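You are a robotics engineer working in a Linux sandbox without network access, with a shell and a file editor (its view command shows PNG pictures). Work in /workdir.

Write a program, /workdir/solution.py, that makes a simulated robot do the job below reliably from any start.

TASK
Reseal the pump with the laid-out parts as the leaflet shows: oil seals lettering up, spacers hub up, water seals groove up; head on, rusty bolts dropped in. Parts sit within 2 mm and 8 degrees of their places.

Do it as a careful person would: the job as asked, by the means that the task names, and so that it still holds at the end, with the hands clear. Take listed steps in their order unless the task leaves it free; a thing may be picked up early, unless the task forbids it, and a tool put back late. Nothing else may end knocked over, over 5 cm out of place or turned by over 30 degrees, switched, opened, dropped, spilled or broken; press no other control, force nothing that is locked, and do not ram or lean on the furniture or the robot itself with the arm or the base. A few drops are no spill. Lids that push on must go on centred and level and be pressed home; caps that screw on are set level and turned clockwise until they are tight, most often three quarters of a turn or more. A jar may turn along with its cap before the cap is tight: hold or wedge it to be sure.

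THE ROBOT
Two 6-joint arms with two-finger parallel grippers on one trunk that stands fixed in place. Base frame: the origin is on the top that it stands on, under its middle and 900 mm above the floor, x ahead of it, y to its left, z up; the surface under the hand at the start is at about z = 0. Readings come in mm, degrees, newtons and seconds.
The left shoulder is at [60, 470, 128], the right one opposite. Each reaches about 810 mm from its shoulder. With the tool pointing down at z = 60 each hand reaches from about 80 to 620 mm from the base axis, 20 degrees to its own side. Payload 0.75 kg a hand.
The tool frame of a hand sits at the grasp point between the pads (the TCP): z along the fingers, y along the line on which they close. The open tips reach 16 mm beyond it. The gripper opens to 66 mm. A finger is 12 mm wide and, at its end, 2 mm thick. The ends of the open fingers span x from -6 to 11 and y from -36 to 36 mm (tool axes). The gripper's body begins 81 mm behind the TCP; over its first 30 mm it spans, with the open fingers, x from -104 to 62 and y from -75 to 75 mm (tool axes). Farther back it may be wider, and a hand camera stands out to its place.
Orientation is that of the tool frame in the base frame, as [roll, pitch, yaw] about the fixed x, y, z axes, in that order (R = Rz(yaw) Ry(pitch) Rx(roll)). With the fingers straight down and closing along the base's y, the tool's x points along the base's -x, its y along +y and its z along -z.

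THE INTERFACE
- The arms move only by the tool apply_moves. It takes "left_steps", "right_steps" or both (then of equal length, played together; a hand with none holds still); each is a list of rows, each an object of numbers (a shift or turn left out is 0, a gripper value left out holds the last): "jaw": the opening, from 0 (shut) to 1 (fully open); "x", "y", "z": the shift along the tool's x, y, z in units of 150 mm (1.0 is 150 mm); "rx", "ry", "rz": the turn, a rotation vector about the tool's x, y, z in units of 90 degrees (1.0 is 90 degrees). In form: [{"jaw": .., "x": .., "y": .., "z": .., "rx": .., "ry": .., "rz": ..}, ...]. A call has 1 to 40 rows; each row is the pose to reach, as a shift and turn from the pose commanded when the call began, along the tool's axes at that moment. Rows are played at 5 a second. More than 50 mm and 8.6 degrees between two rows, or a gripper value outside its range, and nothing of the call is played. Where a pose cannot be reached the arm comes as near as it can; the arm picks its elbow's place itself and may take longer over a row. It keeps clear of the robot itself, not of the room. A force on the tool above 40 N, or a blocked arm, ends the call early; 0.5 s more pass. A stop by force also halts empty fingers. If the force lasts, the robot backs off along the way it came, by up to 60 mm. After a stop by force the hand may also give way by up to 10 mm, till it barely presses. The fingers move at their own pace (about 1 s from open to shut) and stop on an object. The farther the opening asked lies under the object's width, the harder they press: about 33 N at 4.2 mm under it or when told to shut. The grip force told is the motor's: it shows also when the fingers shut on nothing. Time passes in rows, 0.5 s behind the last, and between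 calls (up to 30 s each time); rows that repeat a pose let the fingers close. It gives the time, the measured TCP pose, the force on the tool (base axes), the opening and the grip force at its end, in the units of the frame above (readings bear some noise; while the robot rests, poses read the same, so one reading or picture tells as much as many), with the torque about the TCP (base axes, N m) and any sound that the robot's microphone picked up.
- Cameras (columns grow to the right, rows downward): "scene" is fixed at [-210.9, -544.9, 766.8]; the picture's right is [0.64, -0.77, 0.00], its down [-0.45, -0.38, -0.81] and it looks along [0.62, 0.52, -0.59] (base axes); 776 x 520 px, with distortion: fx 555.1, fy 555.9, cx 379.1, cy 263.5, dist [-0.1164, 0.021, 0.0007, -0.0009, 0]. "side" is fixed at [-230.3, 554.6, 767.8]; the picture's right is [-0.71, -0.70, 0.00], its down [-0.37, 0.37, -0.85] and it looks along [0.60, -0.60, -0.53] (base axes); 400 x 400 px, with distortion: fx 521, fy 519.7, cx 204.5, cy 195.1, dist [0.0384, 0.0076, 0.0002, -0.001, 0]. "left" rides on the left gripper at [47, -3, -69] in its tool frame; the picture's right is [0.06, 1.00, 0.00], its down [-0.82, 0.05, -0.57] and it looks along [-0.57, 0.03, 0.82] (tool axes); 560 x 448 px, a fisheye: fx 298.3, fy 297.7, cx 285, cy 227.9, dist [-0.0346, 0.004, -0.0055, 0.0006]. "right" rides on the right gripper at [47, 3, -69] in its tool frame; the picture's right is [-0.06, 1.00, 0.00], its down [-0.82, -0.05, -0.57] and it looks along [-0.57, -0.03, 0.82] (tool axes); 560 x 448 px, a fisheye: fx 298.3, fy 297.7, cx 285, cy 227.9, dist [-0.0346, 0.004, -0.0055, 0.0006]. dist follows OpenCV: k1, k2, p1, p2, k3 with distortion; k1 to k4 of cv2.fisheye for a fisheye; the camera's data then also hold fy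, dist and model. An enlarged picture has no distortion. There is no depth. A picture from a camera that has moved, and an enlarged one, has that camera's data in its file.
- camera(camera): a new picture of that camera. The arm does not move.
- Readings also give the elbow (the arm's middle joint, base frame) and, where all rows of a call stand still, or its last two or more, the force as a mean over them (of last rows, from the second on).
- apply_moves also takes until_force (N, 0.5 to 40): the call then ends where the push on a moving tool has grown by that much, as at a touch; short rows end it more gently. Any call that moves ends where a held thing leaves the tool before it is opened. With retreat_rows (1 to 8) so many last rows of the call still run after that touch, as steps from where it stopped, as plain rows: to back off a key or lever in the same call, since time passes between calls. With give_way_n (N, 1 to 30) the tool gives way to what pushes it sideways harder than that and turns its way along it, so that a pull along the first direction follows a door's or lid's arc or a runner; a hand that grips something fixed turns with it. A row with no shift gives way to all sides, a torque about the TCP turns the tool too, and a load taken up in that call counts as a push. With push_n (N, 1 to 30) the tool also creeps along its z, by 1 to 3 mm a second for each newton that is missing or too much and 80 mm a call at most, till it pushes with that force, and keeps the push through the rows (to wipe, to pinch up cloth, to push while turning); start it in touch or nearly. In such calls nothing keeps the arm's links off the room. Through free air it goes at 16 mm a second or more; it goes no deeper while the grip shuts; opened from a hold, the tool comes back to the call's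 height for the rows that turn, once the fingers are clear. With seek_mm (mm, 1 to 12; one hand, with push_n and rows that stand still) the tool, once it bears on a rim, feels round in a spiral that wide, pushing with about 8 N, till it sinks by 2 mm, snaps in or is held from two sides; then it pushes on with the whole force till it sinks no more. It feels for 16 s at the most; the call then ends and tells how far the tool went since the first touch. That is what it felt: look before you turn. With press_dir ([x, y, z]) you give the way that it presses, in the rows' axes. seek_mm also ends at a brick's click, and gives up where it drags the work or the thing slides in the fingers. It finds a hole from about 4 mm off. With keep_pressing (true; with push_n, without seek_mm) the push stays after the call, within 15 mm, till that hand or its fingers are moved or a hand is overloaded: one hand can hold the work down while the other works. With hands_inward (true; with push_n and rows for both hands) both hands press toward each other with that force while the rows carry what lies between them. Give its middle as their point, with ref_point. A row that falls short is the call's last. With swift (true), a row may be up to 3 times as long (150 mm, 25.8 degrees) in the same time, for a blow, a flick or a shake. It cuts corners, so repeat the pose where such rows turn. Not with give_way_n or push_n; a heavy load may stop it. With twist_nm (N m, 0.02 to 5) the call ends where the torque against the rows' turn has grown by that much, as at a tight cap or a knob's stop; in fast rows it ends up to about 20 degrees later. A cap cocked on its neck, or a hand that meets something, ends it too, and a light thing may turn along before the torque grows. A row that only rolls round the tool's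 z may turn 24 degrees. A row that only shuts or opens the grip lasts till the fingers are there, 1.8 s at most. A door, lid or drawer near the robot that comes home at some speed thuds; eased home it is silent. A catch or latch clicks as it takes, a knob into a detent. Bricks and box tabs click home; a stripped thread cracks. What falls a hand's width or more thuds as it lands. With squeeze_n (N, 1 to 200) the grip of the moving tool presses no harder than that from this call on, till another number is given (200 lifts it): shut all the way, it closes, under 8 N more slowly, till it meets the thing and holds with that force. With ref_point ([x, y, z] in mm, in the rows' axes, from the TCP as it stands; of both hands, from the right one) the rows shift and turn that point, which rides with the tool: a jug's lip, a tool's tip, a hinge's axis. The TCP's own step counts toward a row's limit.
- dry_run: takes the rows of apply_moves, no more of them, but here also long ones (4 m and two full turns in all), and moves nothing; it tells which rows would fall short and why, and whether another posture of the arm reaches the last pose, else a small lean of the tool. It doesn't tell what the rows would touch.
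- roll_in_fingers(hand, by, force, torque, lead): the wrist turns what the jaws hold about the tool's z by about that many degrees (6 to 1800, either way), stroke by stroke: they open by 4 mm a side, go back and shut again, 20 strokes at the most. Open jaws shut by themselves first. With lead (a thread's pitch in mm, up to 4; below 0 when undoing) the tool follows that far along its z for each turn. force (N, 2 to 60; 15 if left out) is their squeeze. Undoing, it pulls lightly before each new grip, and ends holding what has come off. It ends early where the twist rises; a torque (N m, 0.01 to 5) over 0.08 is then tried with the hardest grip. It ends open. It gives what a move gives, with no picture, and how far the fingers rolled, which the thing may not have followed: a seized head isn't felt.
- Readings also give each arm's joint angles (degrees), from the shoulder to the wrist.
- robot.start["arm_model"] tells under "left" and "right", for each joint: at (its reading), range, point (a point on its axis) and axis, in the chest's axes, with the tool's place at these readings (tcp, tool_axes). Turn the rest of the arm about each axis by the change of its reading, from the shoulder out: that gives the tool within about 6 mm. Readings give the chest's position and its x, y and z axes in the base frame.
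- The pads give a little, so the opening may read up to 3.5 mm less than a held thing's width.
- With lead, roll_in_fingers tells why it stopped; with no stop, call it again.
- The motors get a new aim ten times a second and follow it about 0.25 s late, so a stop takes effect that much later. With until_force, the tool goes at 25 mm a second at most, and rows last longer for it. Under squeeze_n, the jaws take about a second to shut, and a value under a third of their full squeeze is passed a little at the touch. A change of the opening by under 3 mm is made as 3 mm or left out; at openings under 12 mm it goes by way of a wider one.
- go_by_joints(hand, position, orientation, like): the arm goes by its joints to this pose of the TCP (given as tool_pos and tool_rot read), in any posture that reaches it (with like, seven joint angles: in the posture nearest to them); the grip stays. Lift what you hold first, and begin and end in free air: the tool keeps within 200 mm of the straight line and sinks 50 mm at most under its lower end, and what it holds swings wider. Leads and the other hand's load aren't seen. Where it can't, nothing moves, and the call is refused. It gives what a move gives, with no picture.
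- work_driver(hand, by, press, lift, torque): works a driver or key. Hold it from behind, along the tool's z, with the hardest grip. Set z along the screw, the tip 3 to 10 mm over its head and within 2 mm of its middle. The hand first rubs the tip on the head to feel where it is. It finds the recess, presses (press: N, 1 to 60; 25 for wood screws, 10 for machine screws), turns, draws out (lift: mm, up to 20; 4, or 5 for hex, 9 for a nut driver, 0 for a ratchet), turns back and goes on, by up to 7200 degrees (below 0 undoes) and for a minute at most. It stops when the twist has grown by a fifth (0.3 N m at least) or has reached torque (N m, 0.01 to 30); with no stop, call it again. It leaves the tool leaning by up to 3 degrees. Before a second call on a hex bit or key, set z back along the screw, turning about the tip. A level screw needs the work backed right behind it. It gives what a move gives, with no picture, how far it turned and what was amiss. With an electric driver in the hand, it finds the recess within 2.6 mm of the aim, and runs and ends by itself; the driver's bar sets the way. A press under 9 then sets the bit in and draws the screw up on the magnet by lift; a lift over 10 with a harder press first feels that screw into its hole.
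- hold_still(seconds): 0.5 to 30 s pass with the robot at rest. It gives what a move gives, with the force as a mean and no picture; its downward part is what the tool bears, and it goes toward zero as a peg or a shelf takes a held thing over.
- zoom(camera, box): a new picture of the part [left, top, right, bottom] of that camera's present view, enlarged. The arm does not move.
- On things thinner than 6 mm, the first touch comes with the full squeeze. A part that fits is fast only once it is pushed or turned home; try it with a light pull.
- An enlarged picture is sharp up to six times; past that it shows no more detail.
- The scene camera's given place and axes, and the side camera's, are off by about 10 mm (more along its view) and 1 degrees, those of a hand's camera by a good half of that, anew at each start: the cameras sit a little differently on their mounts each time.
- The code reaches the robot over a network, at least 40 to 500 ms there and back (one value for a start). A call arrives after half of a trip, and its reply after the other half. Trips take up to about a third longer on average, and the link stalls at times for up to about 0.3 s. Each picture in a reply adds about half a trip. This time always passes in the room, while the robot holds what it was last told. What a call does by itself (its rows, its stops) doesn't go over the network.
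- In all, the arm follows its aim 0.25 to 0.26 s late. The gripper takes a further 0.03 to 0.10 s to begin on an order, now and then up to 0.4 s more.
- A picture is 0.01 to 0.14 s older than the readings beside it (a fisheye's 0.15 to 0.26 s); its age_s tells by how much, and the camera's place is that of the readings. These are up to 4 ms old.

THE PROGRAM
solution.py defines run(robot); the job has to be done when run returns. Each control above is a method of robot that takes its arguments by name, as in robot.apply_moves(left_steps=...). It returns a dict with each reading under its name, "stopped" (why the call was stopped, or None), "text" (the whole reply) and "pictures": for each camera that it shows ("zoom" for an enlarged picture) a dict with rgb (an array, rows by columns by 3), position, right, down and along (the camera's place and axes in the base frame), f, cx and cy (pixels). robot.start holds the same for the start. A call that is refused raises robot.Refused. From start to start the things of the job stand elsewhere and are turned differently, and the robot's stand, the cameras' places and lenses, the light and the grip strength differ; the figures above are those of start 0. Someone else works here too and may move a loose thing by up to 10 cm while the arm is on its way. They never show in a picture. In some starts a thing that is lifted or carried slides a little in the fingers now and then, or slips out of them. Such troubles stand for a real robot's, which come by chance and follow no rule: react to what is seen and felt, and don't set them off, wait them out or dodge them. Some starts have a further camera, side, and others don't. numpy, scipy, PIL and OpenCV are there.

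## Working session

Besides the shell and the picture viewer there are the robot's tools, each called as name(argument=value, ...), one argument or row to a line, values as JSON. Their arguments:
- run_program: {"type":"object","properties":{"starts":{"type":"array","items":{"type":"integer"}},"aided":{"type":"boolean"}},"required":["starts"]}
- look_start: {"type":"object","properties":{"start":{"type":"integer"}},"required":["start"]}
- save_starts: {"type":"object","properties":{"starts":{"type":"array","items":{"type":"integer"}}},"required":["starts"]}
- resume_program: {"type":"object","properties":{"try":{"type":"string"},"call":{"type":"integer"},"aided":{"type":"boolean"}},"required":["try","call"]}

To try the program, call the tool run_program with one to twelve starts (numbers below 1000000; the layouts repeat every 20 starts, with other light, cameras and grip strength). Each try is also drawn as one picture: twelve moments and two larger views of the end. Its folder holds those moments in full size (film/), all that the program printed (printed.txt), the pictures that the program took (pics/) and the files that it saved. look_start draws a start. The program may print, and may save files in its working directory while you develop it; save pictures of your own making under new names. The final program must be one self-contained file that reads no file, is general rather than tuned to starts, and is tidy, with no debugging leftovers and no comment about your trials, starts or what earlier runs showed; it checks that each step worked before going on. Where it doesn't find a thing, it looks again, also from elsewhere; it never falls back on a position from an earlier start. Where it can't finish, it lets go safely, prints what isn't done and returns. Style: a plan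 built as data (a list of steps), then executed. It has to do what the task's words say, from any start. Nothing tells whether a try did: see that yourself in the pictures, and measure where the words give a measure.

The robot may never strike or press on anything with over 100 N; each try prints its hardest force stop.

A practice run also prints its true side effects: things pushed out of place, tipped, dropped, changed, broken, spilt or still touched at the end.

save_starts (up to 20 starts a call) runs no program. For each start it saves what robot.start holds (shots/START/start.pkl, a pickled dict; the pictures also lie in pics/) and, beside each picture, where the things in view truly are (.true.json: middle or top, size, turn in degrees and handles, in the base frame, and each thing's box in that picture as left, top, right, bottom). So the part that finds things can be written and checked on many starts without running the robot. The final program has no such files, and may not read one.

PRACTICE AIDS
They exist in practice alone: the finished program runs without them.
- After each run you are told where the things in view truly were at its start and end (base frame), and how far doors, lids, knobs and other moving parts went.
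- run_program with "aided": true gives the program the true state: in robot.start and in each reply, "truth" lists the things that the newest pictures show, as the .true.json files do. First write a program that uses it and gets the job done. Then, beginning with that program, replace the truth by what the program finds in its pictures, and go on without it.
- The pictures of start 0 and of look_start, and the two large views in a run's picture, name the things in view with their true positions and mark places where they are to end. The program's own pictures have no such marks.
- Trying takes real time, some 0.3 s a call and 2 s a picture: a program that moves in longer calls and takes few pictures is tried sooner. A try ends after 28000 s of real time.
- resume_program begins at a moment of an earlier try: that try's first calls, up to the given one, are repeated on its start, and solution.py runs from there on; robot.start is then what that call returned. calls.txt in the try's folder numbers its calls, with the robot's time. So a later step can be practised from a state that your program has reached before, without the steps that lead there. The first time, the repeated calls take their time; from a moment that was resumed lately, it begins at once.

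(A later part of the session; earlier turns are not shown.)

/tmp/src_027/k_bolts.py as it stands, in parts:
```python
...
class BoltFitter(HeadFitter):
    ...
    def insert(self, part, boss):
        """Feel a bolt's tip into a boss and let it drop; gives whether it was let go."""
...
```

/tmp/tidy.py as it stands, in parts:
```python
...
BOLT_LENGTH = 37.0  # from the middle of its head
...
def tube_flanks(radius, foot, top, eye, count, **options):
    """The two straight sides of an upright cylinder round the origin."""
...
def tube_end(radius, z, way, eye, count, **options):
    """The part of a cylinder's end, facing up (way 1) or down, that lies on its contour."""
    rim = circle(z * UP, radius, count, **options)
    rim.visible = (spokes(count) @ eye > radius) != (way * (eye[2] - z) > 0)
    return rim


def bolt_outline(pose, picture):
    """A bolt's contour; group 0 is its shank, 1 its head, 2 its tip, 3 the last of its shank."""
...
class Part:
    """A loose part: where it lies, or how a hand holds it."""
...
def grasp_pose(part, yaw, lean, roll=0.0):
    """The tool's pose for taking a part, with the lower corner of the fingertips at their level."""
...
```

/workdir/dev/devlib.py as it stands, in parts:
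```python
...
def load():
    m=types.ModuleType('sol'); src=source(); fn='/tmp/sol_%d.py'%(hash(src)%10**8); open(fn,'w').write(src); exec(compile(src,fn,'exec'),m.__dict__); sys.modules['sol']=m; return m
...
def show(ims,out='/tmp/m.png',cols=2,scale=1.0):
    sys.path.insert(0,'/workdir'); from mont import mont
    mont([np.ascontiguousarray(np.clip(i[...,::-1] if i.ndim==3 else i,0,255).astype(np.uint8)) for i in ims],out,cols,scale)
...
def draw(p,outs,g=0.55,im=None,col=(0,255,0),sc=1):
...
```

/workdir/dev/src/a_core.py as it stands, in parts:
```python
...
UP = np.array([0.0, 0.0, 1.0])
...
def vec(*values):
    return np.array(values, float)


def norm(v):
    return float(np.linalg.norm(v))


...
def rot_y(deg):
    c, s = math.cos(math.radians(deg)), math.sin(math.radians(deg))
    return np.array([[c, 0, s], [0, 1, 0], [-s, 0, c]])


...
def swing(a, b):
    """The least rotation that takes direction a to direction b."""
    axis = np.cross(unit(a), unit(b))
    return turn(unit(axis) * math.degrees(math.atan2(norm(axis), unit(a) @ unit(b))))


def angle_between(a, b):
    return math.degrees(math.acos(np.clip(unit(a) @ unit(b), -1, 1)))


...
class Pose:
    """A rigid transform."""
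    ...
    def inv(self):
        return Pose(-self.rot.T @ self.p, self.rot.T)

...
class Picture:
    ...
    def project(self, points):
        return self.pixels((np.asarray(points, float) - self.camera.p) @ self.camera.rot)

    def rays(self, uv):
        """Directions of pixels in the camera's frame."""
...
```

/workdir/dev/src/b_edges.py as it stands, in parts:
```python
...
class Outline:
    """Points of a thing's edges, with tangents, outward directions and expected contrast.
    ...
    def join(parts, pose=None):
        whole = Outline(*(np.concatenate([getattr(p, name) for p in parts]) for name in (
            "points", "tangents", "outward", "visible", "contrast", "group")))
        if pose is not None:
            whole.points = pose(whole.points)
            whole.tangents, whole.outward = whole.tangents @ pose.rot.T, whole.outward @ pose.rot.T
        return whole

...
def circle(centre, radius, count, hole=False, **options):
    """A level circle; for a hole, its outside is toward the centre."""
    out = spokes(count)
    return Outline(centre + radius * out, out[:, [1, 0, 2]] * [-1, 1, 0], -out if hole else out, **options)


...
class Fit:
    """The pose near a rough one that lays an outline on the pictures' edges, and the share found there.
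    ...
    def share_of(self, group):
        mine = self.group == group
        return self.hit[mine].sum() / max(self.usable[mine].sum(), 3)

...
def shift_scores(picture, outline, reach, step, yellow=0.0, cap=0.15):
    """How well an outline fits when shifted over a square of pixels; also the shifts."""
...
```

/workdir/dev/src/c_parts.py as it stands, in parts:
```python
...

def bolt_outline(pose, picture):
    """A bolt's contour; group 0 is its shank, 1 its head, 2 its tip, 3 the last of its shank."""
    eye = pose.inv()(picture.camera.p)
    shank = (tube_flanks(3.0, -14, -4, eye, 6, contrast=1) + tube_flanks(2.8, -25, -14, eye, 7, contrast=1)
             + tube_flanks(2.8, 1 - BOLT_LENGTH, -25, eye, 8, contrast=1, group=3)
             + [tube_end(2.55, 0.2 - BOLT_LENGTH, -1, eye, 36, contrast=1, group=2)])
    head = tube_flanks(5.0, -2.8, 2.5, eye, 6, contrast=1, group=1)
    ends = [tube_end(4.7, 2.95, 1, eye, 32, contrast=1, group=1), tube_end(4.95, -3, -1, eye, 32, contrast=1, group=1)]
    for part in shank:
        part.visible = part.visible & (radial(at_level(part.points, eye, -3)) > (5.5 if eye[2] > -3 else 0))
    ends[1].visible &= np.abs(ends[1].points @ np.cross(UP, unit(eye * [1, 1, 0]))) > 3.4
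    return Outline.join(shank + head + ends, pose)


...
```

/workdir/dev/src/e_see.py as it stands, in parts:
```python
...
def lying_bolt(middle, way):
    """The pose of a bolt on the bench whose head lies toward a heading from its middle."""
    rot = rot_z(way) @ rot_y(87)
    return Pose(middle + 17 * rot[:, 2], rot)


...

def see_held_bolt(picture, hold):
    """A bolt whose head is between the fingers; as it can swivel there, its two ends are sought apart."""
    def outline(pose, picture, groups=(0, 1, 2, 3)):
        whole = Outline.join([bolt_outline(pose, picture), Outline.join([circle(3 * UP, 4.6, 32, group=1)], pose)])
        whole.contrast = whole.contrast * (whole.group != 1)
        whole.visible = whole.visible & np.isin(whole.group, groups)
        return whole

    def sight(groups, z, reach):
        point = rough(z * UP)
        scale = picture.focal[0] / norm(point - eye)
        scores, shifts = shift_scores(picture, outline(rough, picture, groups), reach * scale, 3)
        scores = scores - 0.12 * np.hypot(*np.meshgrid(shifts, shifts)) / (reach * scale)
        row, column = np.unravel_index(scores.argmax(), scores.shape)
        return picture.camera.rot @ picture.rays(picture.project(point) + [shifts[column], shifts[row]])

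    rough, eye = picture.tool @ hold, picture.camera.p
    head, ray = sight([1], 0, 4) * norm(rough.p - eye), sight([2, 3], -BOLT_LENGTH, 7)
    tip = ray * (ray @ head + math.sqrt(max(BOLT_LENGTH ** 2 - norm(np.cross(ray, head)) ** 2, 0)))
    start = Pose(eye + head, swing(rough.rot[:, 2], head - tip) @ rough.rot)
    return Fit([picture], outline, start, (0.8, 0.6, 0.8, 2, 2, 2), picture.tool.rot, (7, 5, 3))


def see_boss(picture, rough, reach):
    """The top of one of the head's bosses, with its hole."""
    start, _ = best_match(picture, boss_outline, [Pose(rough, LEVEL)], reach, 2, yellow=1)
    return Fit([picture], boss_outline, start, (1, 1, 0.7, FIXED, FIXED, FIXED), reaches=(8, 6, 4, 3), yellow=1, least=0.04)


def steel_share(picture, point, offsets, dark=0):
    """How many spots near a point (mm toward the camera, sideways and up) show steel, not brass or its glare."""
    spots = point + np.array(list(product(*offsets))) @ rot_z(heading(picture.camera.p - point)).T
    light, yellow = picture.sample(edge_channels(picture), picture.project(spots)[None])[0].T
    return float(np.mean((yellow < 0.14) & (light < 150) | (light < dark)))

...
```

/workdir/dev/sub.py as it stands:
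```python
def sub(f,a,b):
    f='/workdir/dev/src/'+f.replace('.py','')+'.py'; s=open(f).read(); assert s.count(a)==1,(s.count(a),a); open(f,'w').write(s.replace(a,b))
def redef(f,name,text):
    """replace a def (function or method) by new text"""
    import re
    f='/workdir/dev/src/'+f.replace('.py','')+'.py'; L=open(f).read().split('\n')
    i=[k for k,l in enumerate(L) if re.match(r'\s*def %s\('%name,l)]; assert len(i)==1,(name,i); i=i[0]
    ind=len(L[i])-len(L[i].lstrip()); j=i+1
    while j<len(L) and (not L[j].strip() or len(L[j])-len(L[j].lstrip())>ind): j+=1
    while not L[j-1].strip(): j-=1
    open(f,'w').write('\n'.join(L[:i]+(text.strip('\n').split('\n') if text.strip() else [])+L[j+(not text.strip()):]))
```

```bash
cd /workdir; cp -r dev/src /tmp/src_040; python - <<'E'
import sys; sys.path.insert(0,'dev')
from sub import sub, redef
sub('c_parts','def bolt_outline(pose, picture):','def bolt_outline(pose, picture, thread=2.8, end=2.55):')
sub('c_parts','tube_flanks(2.8, -25, -14','tube_flanks(thread, -25, -14')
sub('c_parts','tube_flanks(2.8, 1 - BOLT_LENGTH','tube_flanks(thread, 1 - BOLT_LENGTH')
sub('c_parts','tube_end(2.55, 0.2','tube_end(end, 0.2')
redef('e_see','see_held_bolt','''
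def see_held_bolt(picture, hold):
    """A bolt whose head is between the fingers; as it can swivel there, its two ends are sought apart.

    Seen from its head, its thread looks as wide as its crests, and lighter or darker than what lies behind it.
    """
    def outline(pose, picture, groups=(0, 1, 2, 3)):
        face = Outline.join([circle(3 * UP, 4.6, 32, group=1)], pose)
        whole = Outline.join([bolt_outline(pose, picture, 3.0, 2.9), face])
        whole.contrast, whole.visible = 0 * whole.contrast, whole.visible & np.isin(whole.group, groups)
        return whole

    def sight(point, reach, yellow, edges, no_edges=None):
        reach *= picture.focal[0] / norm(point - eye)
        scores, shifts = shift_scores(picture, edges, reach, 3, yellow)
        scores = scores - 0.12 * np.hypot(*np.meshgrid(shifts, shifts)) / reach
        if no_edges:
            scores -= 0.5 * shift_scores(picture, no_edges, reach, 3, yellow)[0]
        row, column = np.unravel_index(scores.argmax(), scores.shape)
        return picture.camera.rot @ picture.rays(picture.project(point) + [shifts[column], shifts[row]])

    eye, fits = picture.camera.p, []
    for swivel in (0, 14, -14):
        rough = picture.tool @ Pose(hold.p, rot_y(swivel) @ hold.rot)
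        beyond = Outline.join(tube_flanks(3.0, -BOLT_LENGTH - 22, -BOLT_LENGTH - 7, rough.inv()(eye), 10), rough)
        head = sight(rough.p, 4, 0, outline(rough, picture, [1])) * norm(rough.p - eye)
        ray = sight(rough(-BOLT_LENGTH * UP), 7, 1, outline(rough, picture, [2, 3]), beyond)
        tip = ray * (ray @ head + math.sqrt(max(BOLT_LENGTH ** 2 - norm(np.cross(ray, head)) ** 2, 0)))
        start = Pose(eye + head, swing(rough.rot[:, 2], head - tip) @ rough.rot)
        fits.append(Fit([picture], outline, start, (0.8, 0.6, 0.8, 2, 2, 2), picture.tool.rot, (7, 5, 3), 1))
        if fits[-1].share > 0.68:
            break
    return max(fits, key=lambda fit: fit.share + 0.1 * (fit is fits[0]))
''')
E
cat > /tmp/t7.py <<'E'
import sys; sys.path.insert(0,'/workdir/dev')
from devlib import *
S=load(); S.note=lambda *a:None
R=pickle.load(open('/tmp/heldbolts.pkl','rb'))
part=S.Part('bolt',S.lying_bolt(S.vec(300,200,4.1),180.))
goal=S.grasp_pose(part,0,-35); H=goal.inv()@part.pose
out=[]
for run in R:
    for e in run:
        if e['first']: h=S.Pose(e['p0'],H.rot)
        fit=S.see_held_bolt(e['pic'],h); prior=h; h=e['pic'].tool.inv()@fit.pose; out.append((e,S.angle_between(prior.rot[:,2],h.rot[:,2]),fit,h))
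out.sort(key=lambda o:min(o[2].share+0.2,o[2].share_of(2),o[2].share_of(3)))
ims=[]
print(np.percentile([a for e,a,_,_ in out if e['first']],[50,90,99,100]))
for e,a,f,h in out[:18]:
    print(len(ims),e['run'],e['n'],e['first'],round(a,1),round(f.share,2),[round(float(f.share_of(g)),2) for g in range(4)],h.rot[:,2],e['res'])
    ims.append(draw(e['pic'],S.bolt_outline(f.pose,e['pic'],3,2.9)))
show(ims,cols=6,scale=0.56)
E
python /tmp/t7.py
```

```text
[1.23 2.14 3.56 3.81]
0 033_start42 647 True 3.7 0.59 [0.3, 0.75, 0.34, 0.39] [ 0.81  0.04 -0.58] RESULT bolt 4 standing
1 033_start28 616 True 2.7 0.62 [0.9, 0.64, 0.41, 0.62] [ 0.76  0.01 -0.65] missed
2 036_start65 568 True 2.0 0.5 [0.53, 0.52, 0.41, 0.49] [ 0.77 -0.02 -0.64] RESULT bolt 3 standing
3 033_start42 607 True 2.1 0.54 [0.85, 0.44, 0.76, 0.47] [ 0.81 -0.02 -0.59] RESULT bolt 3 standing
4 040_start72 559 True 1.0 0.65 [0.75, 0.61, 0.82, 0.5] [ 0.79 -0.02 -0.61] missed
5 040_start72 595 False 5.2 0.68 [0.85, 0.61, 0.94, 0.5] [ 0.9  -0.02 -0.44] missed
6 040_start72 694 False 3.6 0.65 [0.55, 0.62, 0.94, 0.56] [ 0.83 -0.01 -0.56] missed
7 033_start28 580 True 2.2 0.6 [0.6, 0.53, 0.67, 0.8] [ 0.76 -0.01 -0.64] RESULT bolt 1 standing
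8 040_start72 569 False 3.2 0.61 [0.72, 0.52, 0.82, 0.69] [ 0.83 -0.02 -0.56] missed
9 036_start63 488 True 1.0 0.81 [0.93, 0.76, 1.0, 0.72] [ 0.79 -0.02 -0.62] RESULT bolt 0 standing
10 040_start72 582 False 2.7 0.62 [0.61, 0.52, 0.94, 0.75] [ 0.85 -0.02 -0.52] missed
11 036_start35 538 True 1.2 0.72 [0.93, 0.6, 1.0, 0.77] [ 0.78  0.02 -0.62] RESULT bolt 3 standing
12 040_start78 540 True 0.9 0.74 [1.0, 0.63, 0.98, 0.77] [ 0.78  0.   -0.63] RESULT bolt 3 standing
13 040_start72 682 True 0.8 0.66 [0.69, 0.53, 1.0, 0.79] [ 0.79 -0.01 -0.61] missed
14 033_start41 658 True 2.2 0.76 [0.89, 0.7, 0.88, 0.8] [ 0.78  0.04 -0.62] missed
15 036_start62 577 True 1.6 0.68 [1.0, 0.51, 1.0, 0.81] [ 0.8   0.01 -0.59] RESULT bolt 3 standing
16 033_start28 559 True 1.0 0.74 [0.92, 0.63, 1.0, 0.81] [ 0.78  0.01 -0.62] RESULT bolt 0 standing
17 040_start76 560 True 1.3 0.83 [0.74, 0.81, 1.0, 0.82] [ 0.78 -0.01 -0.63] RESULT bolt 3 standing
```

View /tmp/m.png

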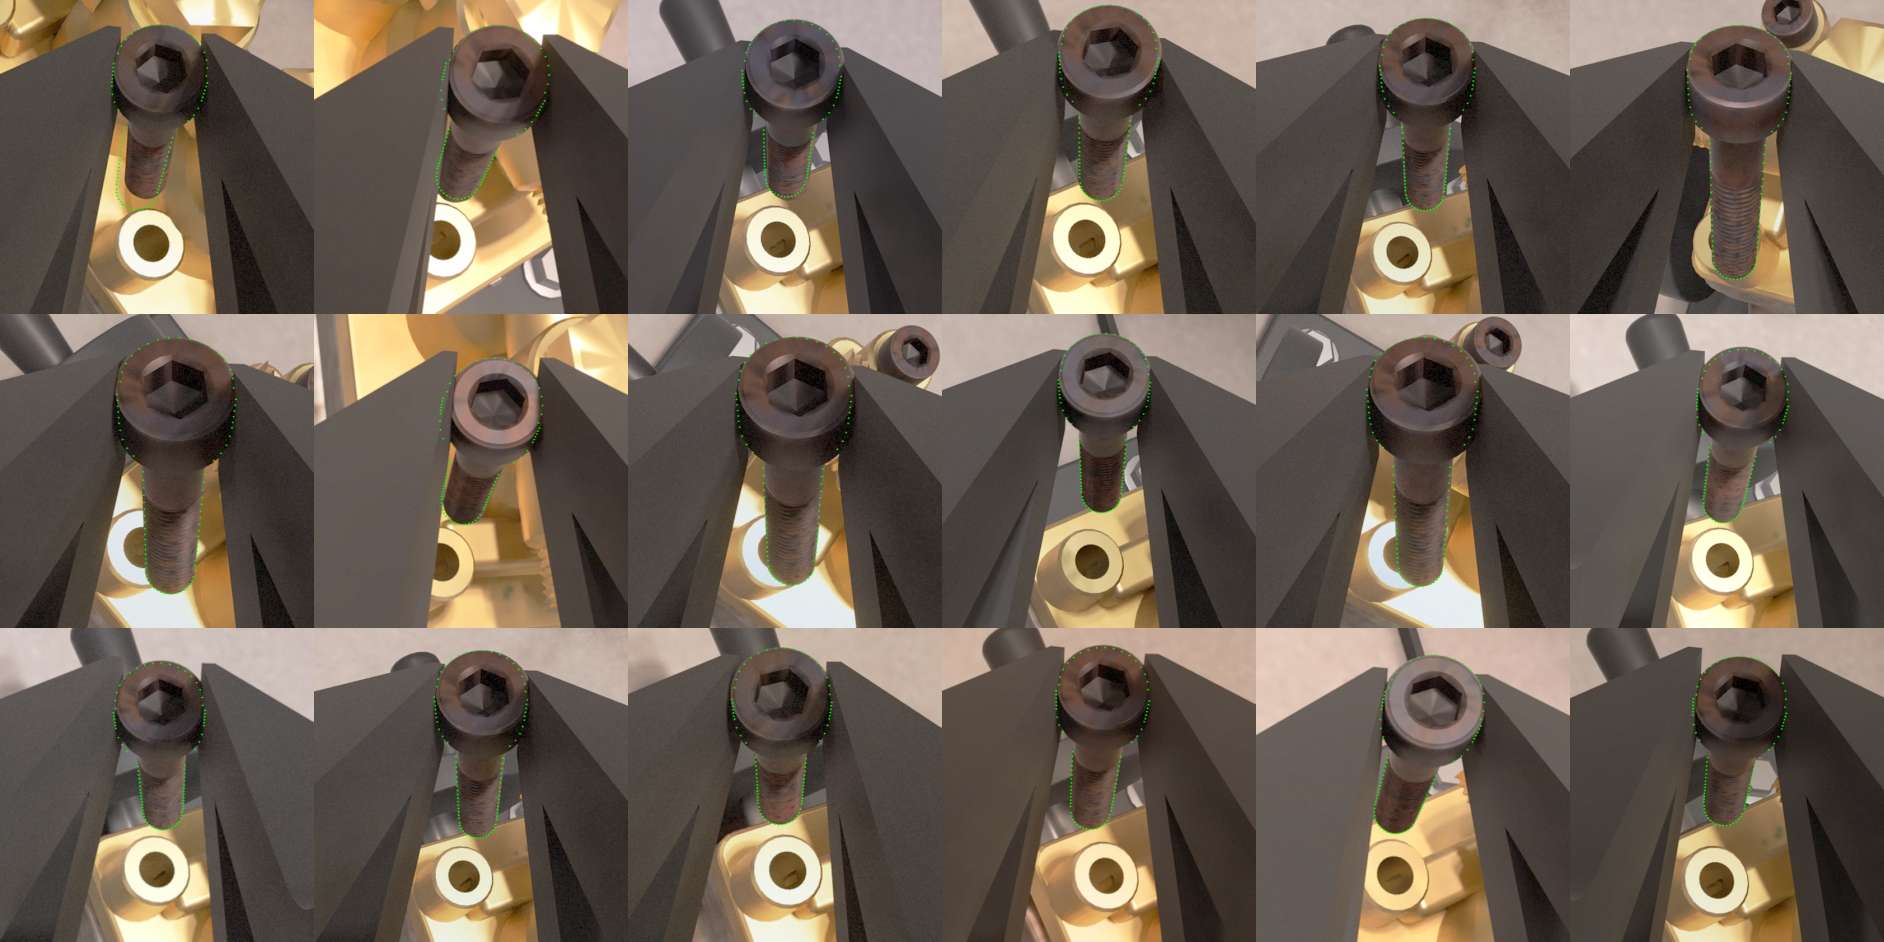

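```bash
cd /workdir; cat > /tmp/t8.py <<'E'
import sys; sys.path.insert(0,'/workdir/dev')
from devlib import *
S=load(); S.note=lambda *a:None
R=pickle.load(open('/tmp/heldbolts.pkl','rb'))
part=S.Part('bolt',S.lying_bolt(S.vec(300,200,4.1),180.))
goal=S.grasp_pose(part,0,-35); H=goal.inv()@part.pose
src=open('dev/src/e_see.py').read(); src=src[src.index('def see_held_bolt'):src.index('def see_boss')]
base=None
for cap in (0.15,0.25,0.4,0.7):
    exec(src.replace('reach, 3, yellow)','reach, 3, yellow, %g if yellow else 0.15)'%cap),S.__dict__)
    out=[]
    for run in R:
        for e in run:
            if e['first']: h=S.Pose(e['p0'],H.rot)
            fit=S.see_held_bolt(e['pic'],h); prior=h; h=e['pic'].tool.inv()@fit.pose; out.append((e,fit,h(-37*S.UP)))
    if base is None: base=out
    print(cap,np.mean([f.share for _,f,_ in out]),np.sort([f.share_of(2) for _,f,_ in out])[:6])
    for (e,f,t),(_,g,u) in zip(out,base):
        if S.norm(t-u)>0.6: print('   ',e['run'],e['n'],round(S.norm(t-u),1),round(g.share,2),'->',round(f.share,2),round(float(f.share_of(2)),2))
E
python /tmp/t8.py
```

```text
0.15 0.813887572605843 [0.34 0.41 0.41 0.67 0.76 0.82]
0.25 0.818139716609488 [0.41 0.5  0.76 0.82 0.82 0.83]
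    033_start42 647 2.1 0.59 -> 0.85 1.0
    036_start65 568 0.7 0.5 -> 0.75 1.0
0.4 0.818137066323323 [0.33 0.41 0.5  0.76 0.82 0.82]
    033_start42 647 2.1 0.59 -> 0.85 1.0
    036_start65 568 0.7 0.5 -> 0.75 1.0
0.7 0.8197451968065561 [0.33 0.71 0.76 0.82 0.82 0.83]
    033_start28 616 0.6 0.62 -> 0.71 0.71
    033_start42 647 2.1 0.59 -> 0.85 1.0
    036_start65 568 0.7 0.5 -> 0.75 1.0
```

```bash
cd /workdir; python - <<'E'
import sys; sys.path.insert(0,'dev')
from sub import sub, redef
sub('e_see','shift_scores(picture, edges, reach, 3, yellow)','shift_scores(picture, edges, reach, 3, yellow, 0.3)')
sub('e_see','shift_scores(picture, no_edges, reach, 3, yellow)','shift_scores(picture, no_edges, reach, 3, yellow, 0.3)')
E
python /tmp/t7.py | head -8; python dev/build.py log 64; python dev/build.py tidy x /tmp/tidy.py; python dev/lint.py /tmp/tidy.py; cat dev/build.py; df -h /workdir | tail -1
```

```text
[1.23 2.12 3.   3.82]
0 033_start42 607 True 2.1 0.54 [0.85, 0.44, 0.76, 0.47] [ 0.81 -0.02 -0.59] RESULT bolt 3 standing
1 033_start28 580 True 2.5 0.56 [0.62, 0.54, 0.5, 0.69] [ 0.76 -0.01 -0.65] RESULT bolt 1 standing
2 033_start28 616 True 2.1 0.68 [1.0, 0.67, 0.71, 0.5] [ 0.77  0.02 -0.64] missed
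3 040_start72 694 False 3.6 0.67 [0.55, 0.65, 0.94, 0.56] [ 0.83 -0.01 -0.56] missed
4 040_start72 569 False 3.3 0.66 [0.61, 0.62, 0.82, 0.68] [ 0.83 -0.01 -0.56] missed
5 036_start63 488 True 1.0 0.81 [0.93, 0.76, 1.0, 0.72] [ 0.79 -0.02 -0.62] RESULT bolt 0 standing
6 040_start72 682 True 0.8 0.65 [0.69, 0.53, 1.0, 0.73] [ 0.79 -0.01 -0.61] missed
2732 lines
2647 lines
unused const WAIST
unused const _
unused local boss_outline 981 {'picture'}
unused local pump_outline 1007 {'picture'}

import sys, re, ast, glob
sys.path.insert(0,'/workdir/dev')
from devlib import source
HEAD='''"""Reseal a three-plunger pump: oil seals, spacers, water seals, the head and its five bolts.

The hand cameras survey the bench and calibrate the arms. Each part is then measured in the fingers
together with its place, fitted by the left hand, and looked at before the next step of PLAN begins.
Lengths are in mm and angles in degrees.
"""

'''
LOG='''

import pickle, time, traceback
class TimeUp(BaseException): pass
class Proxy:
    def __init__(s,robot):
        s._r=robot; s.start=robot.start; s.Refused=robot.Refused; s._f=open('log.pkl','wb'); s.n=0; s._dump(('start',{},robot.start)); s.out=open('out.txt','w'); s.t0=time.time()
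    def _dump(s,e):
        n,k,r=e; r=dict(r)
        if r.get('pictures'): r['pictures']={c:dict(p,rgb=cv2.imencode('.png',p['rgb'],[cv2.IMWRITE_PNG_COMPRESSION,1])[1]) for c,p in r['pictures'].items()}
        pickle.dump((n,k,r),s._f); s._f.flush()
    def say(s,*a): print('[%d]'%s.n,*a,file=s.out,flush=True)
    def __getattr__(s,name):
        def f(**k):
            if time.time()>s.t0+CAP*60: raise TimeUp()
            t=time.time(); r=getattr(s._r,name)(**k); s.n+=1; s._dump((name,k,dict(r,real=time.time()-t)))
            if r.get('stopped'): s.say('STOPPED',r['stopped'])
            return r
        return f
def fmt(a):
    if isinstance(a,(float,np.floating)): return '%.2f'%a
    if isinstance(a,(list,tuple)): return '['+' '.join(map(fmt,a))+']'
    return str(a)
plain_run,plain_perform=run,Mechanic.perform
def run(robot):
    global note
    np.set_printoptions(suppress=True,linewidth=200,precision=2)
    r=Proxy(robot); note=lambda *a: r.say(*map(fmt,a))
    def perform(w,step):
        note('=== STEP',step.name,'t %.0f real %.0f'%(w.left.reading['time'],time.time()-r.t0))
        try: plain_perform(w,step)
        except Exception: note('FAILED',traceback.format_exc()); raise
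        finally:
            if step is PLAN[0]: pickle.dump(dict({a.hand:(a.offset,a.mount.p,a.mount.rot,a.given_mount.p,a.given_mount.rot,a.given_bias) for a in w.arms},X=None),open('cal.pkl','wb'))
    Mechanic.perform=perform
    try: plain_run(r)
    except TimeUp: print('TIME CAP')
    print('calls',r.n,'real %.0f'%(time.time()-r.t0))
'''
src=source()
if sys.argv[1]=='log': out=HEAD+src+LOG+'CAP=%s\n'%sys.argv[2]
else:
    out=HEAD+'\n'.join(l for l in src.split('\n') if not re.match(r'\s*(if [^:]*: )?note\(',l))
    assert not re.search(r'(?<![.\w])(?<!def )note\(',out)
ast.parse(out); open(sys.argv[3] if len(sys.argv)>3 else '/workdir/solution.py','w').write(out); print(len(out.split('\n')),'lines')
/dev/vda        252G   19G   63G  24% /
```

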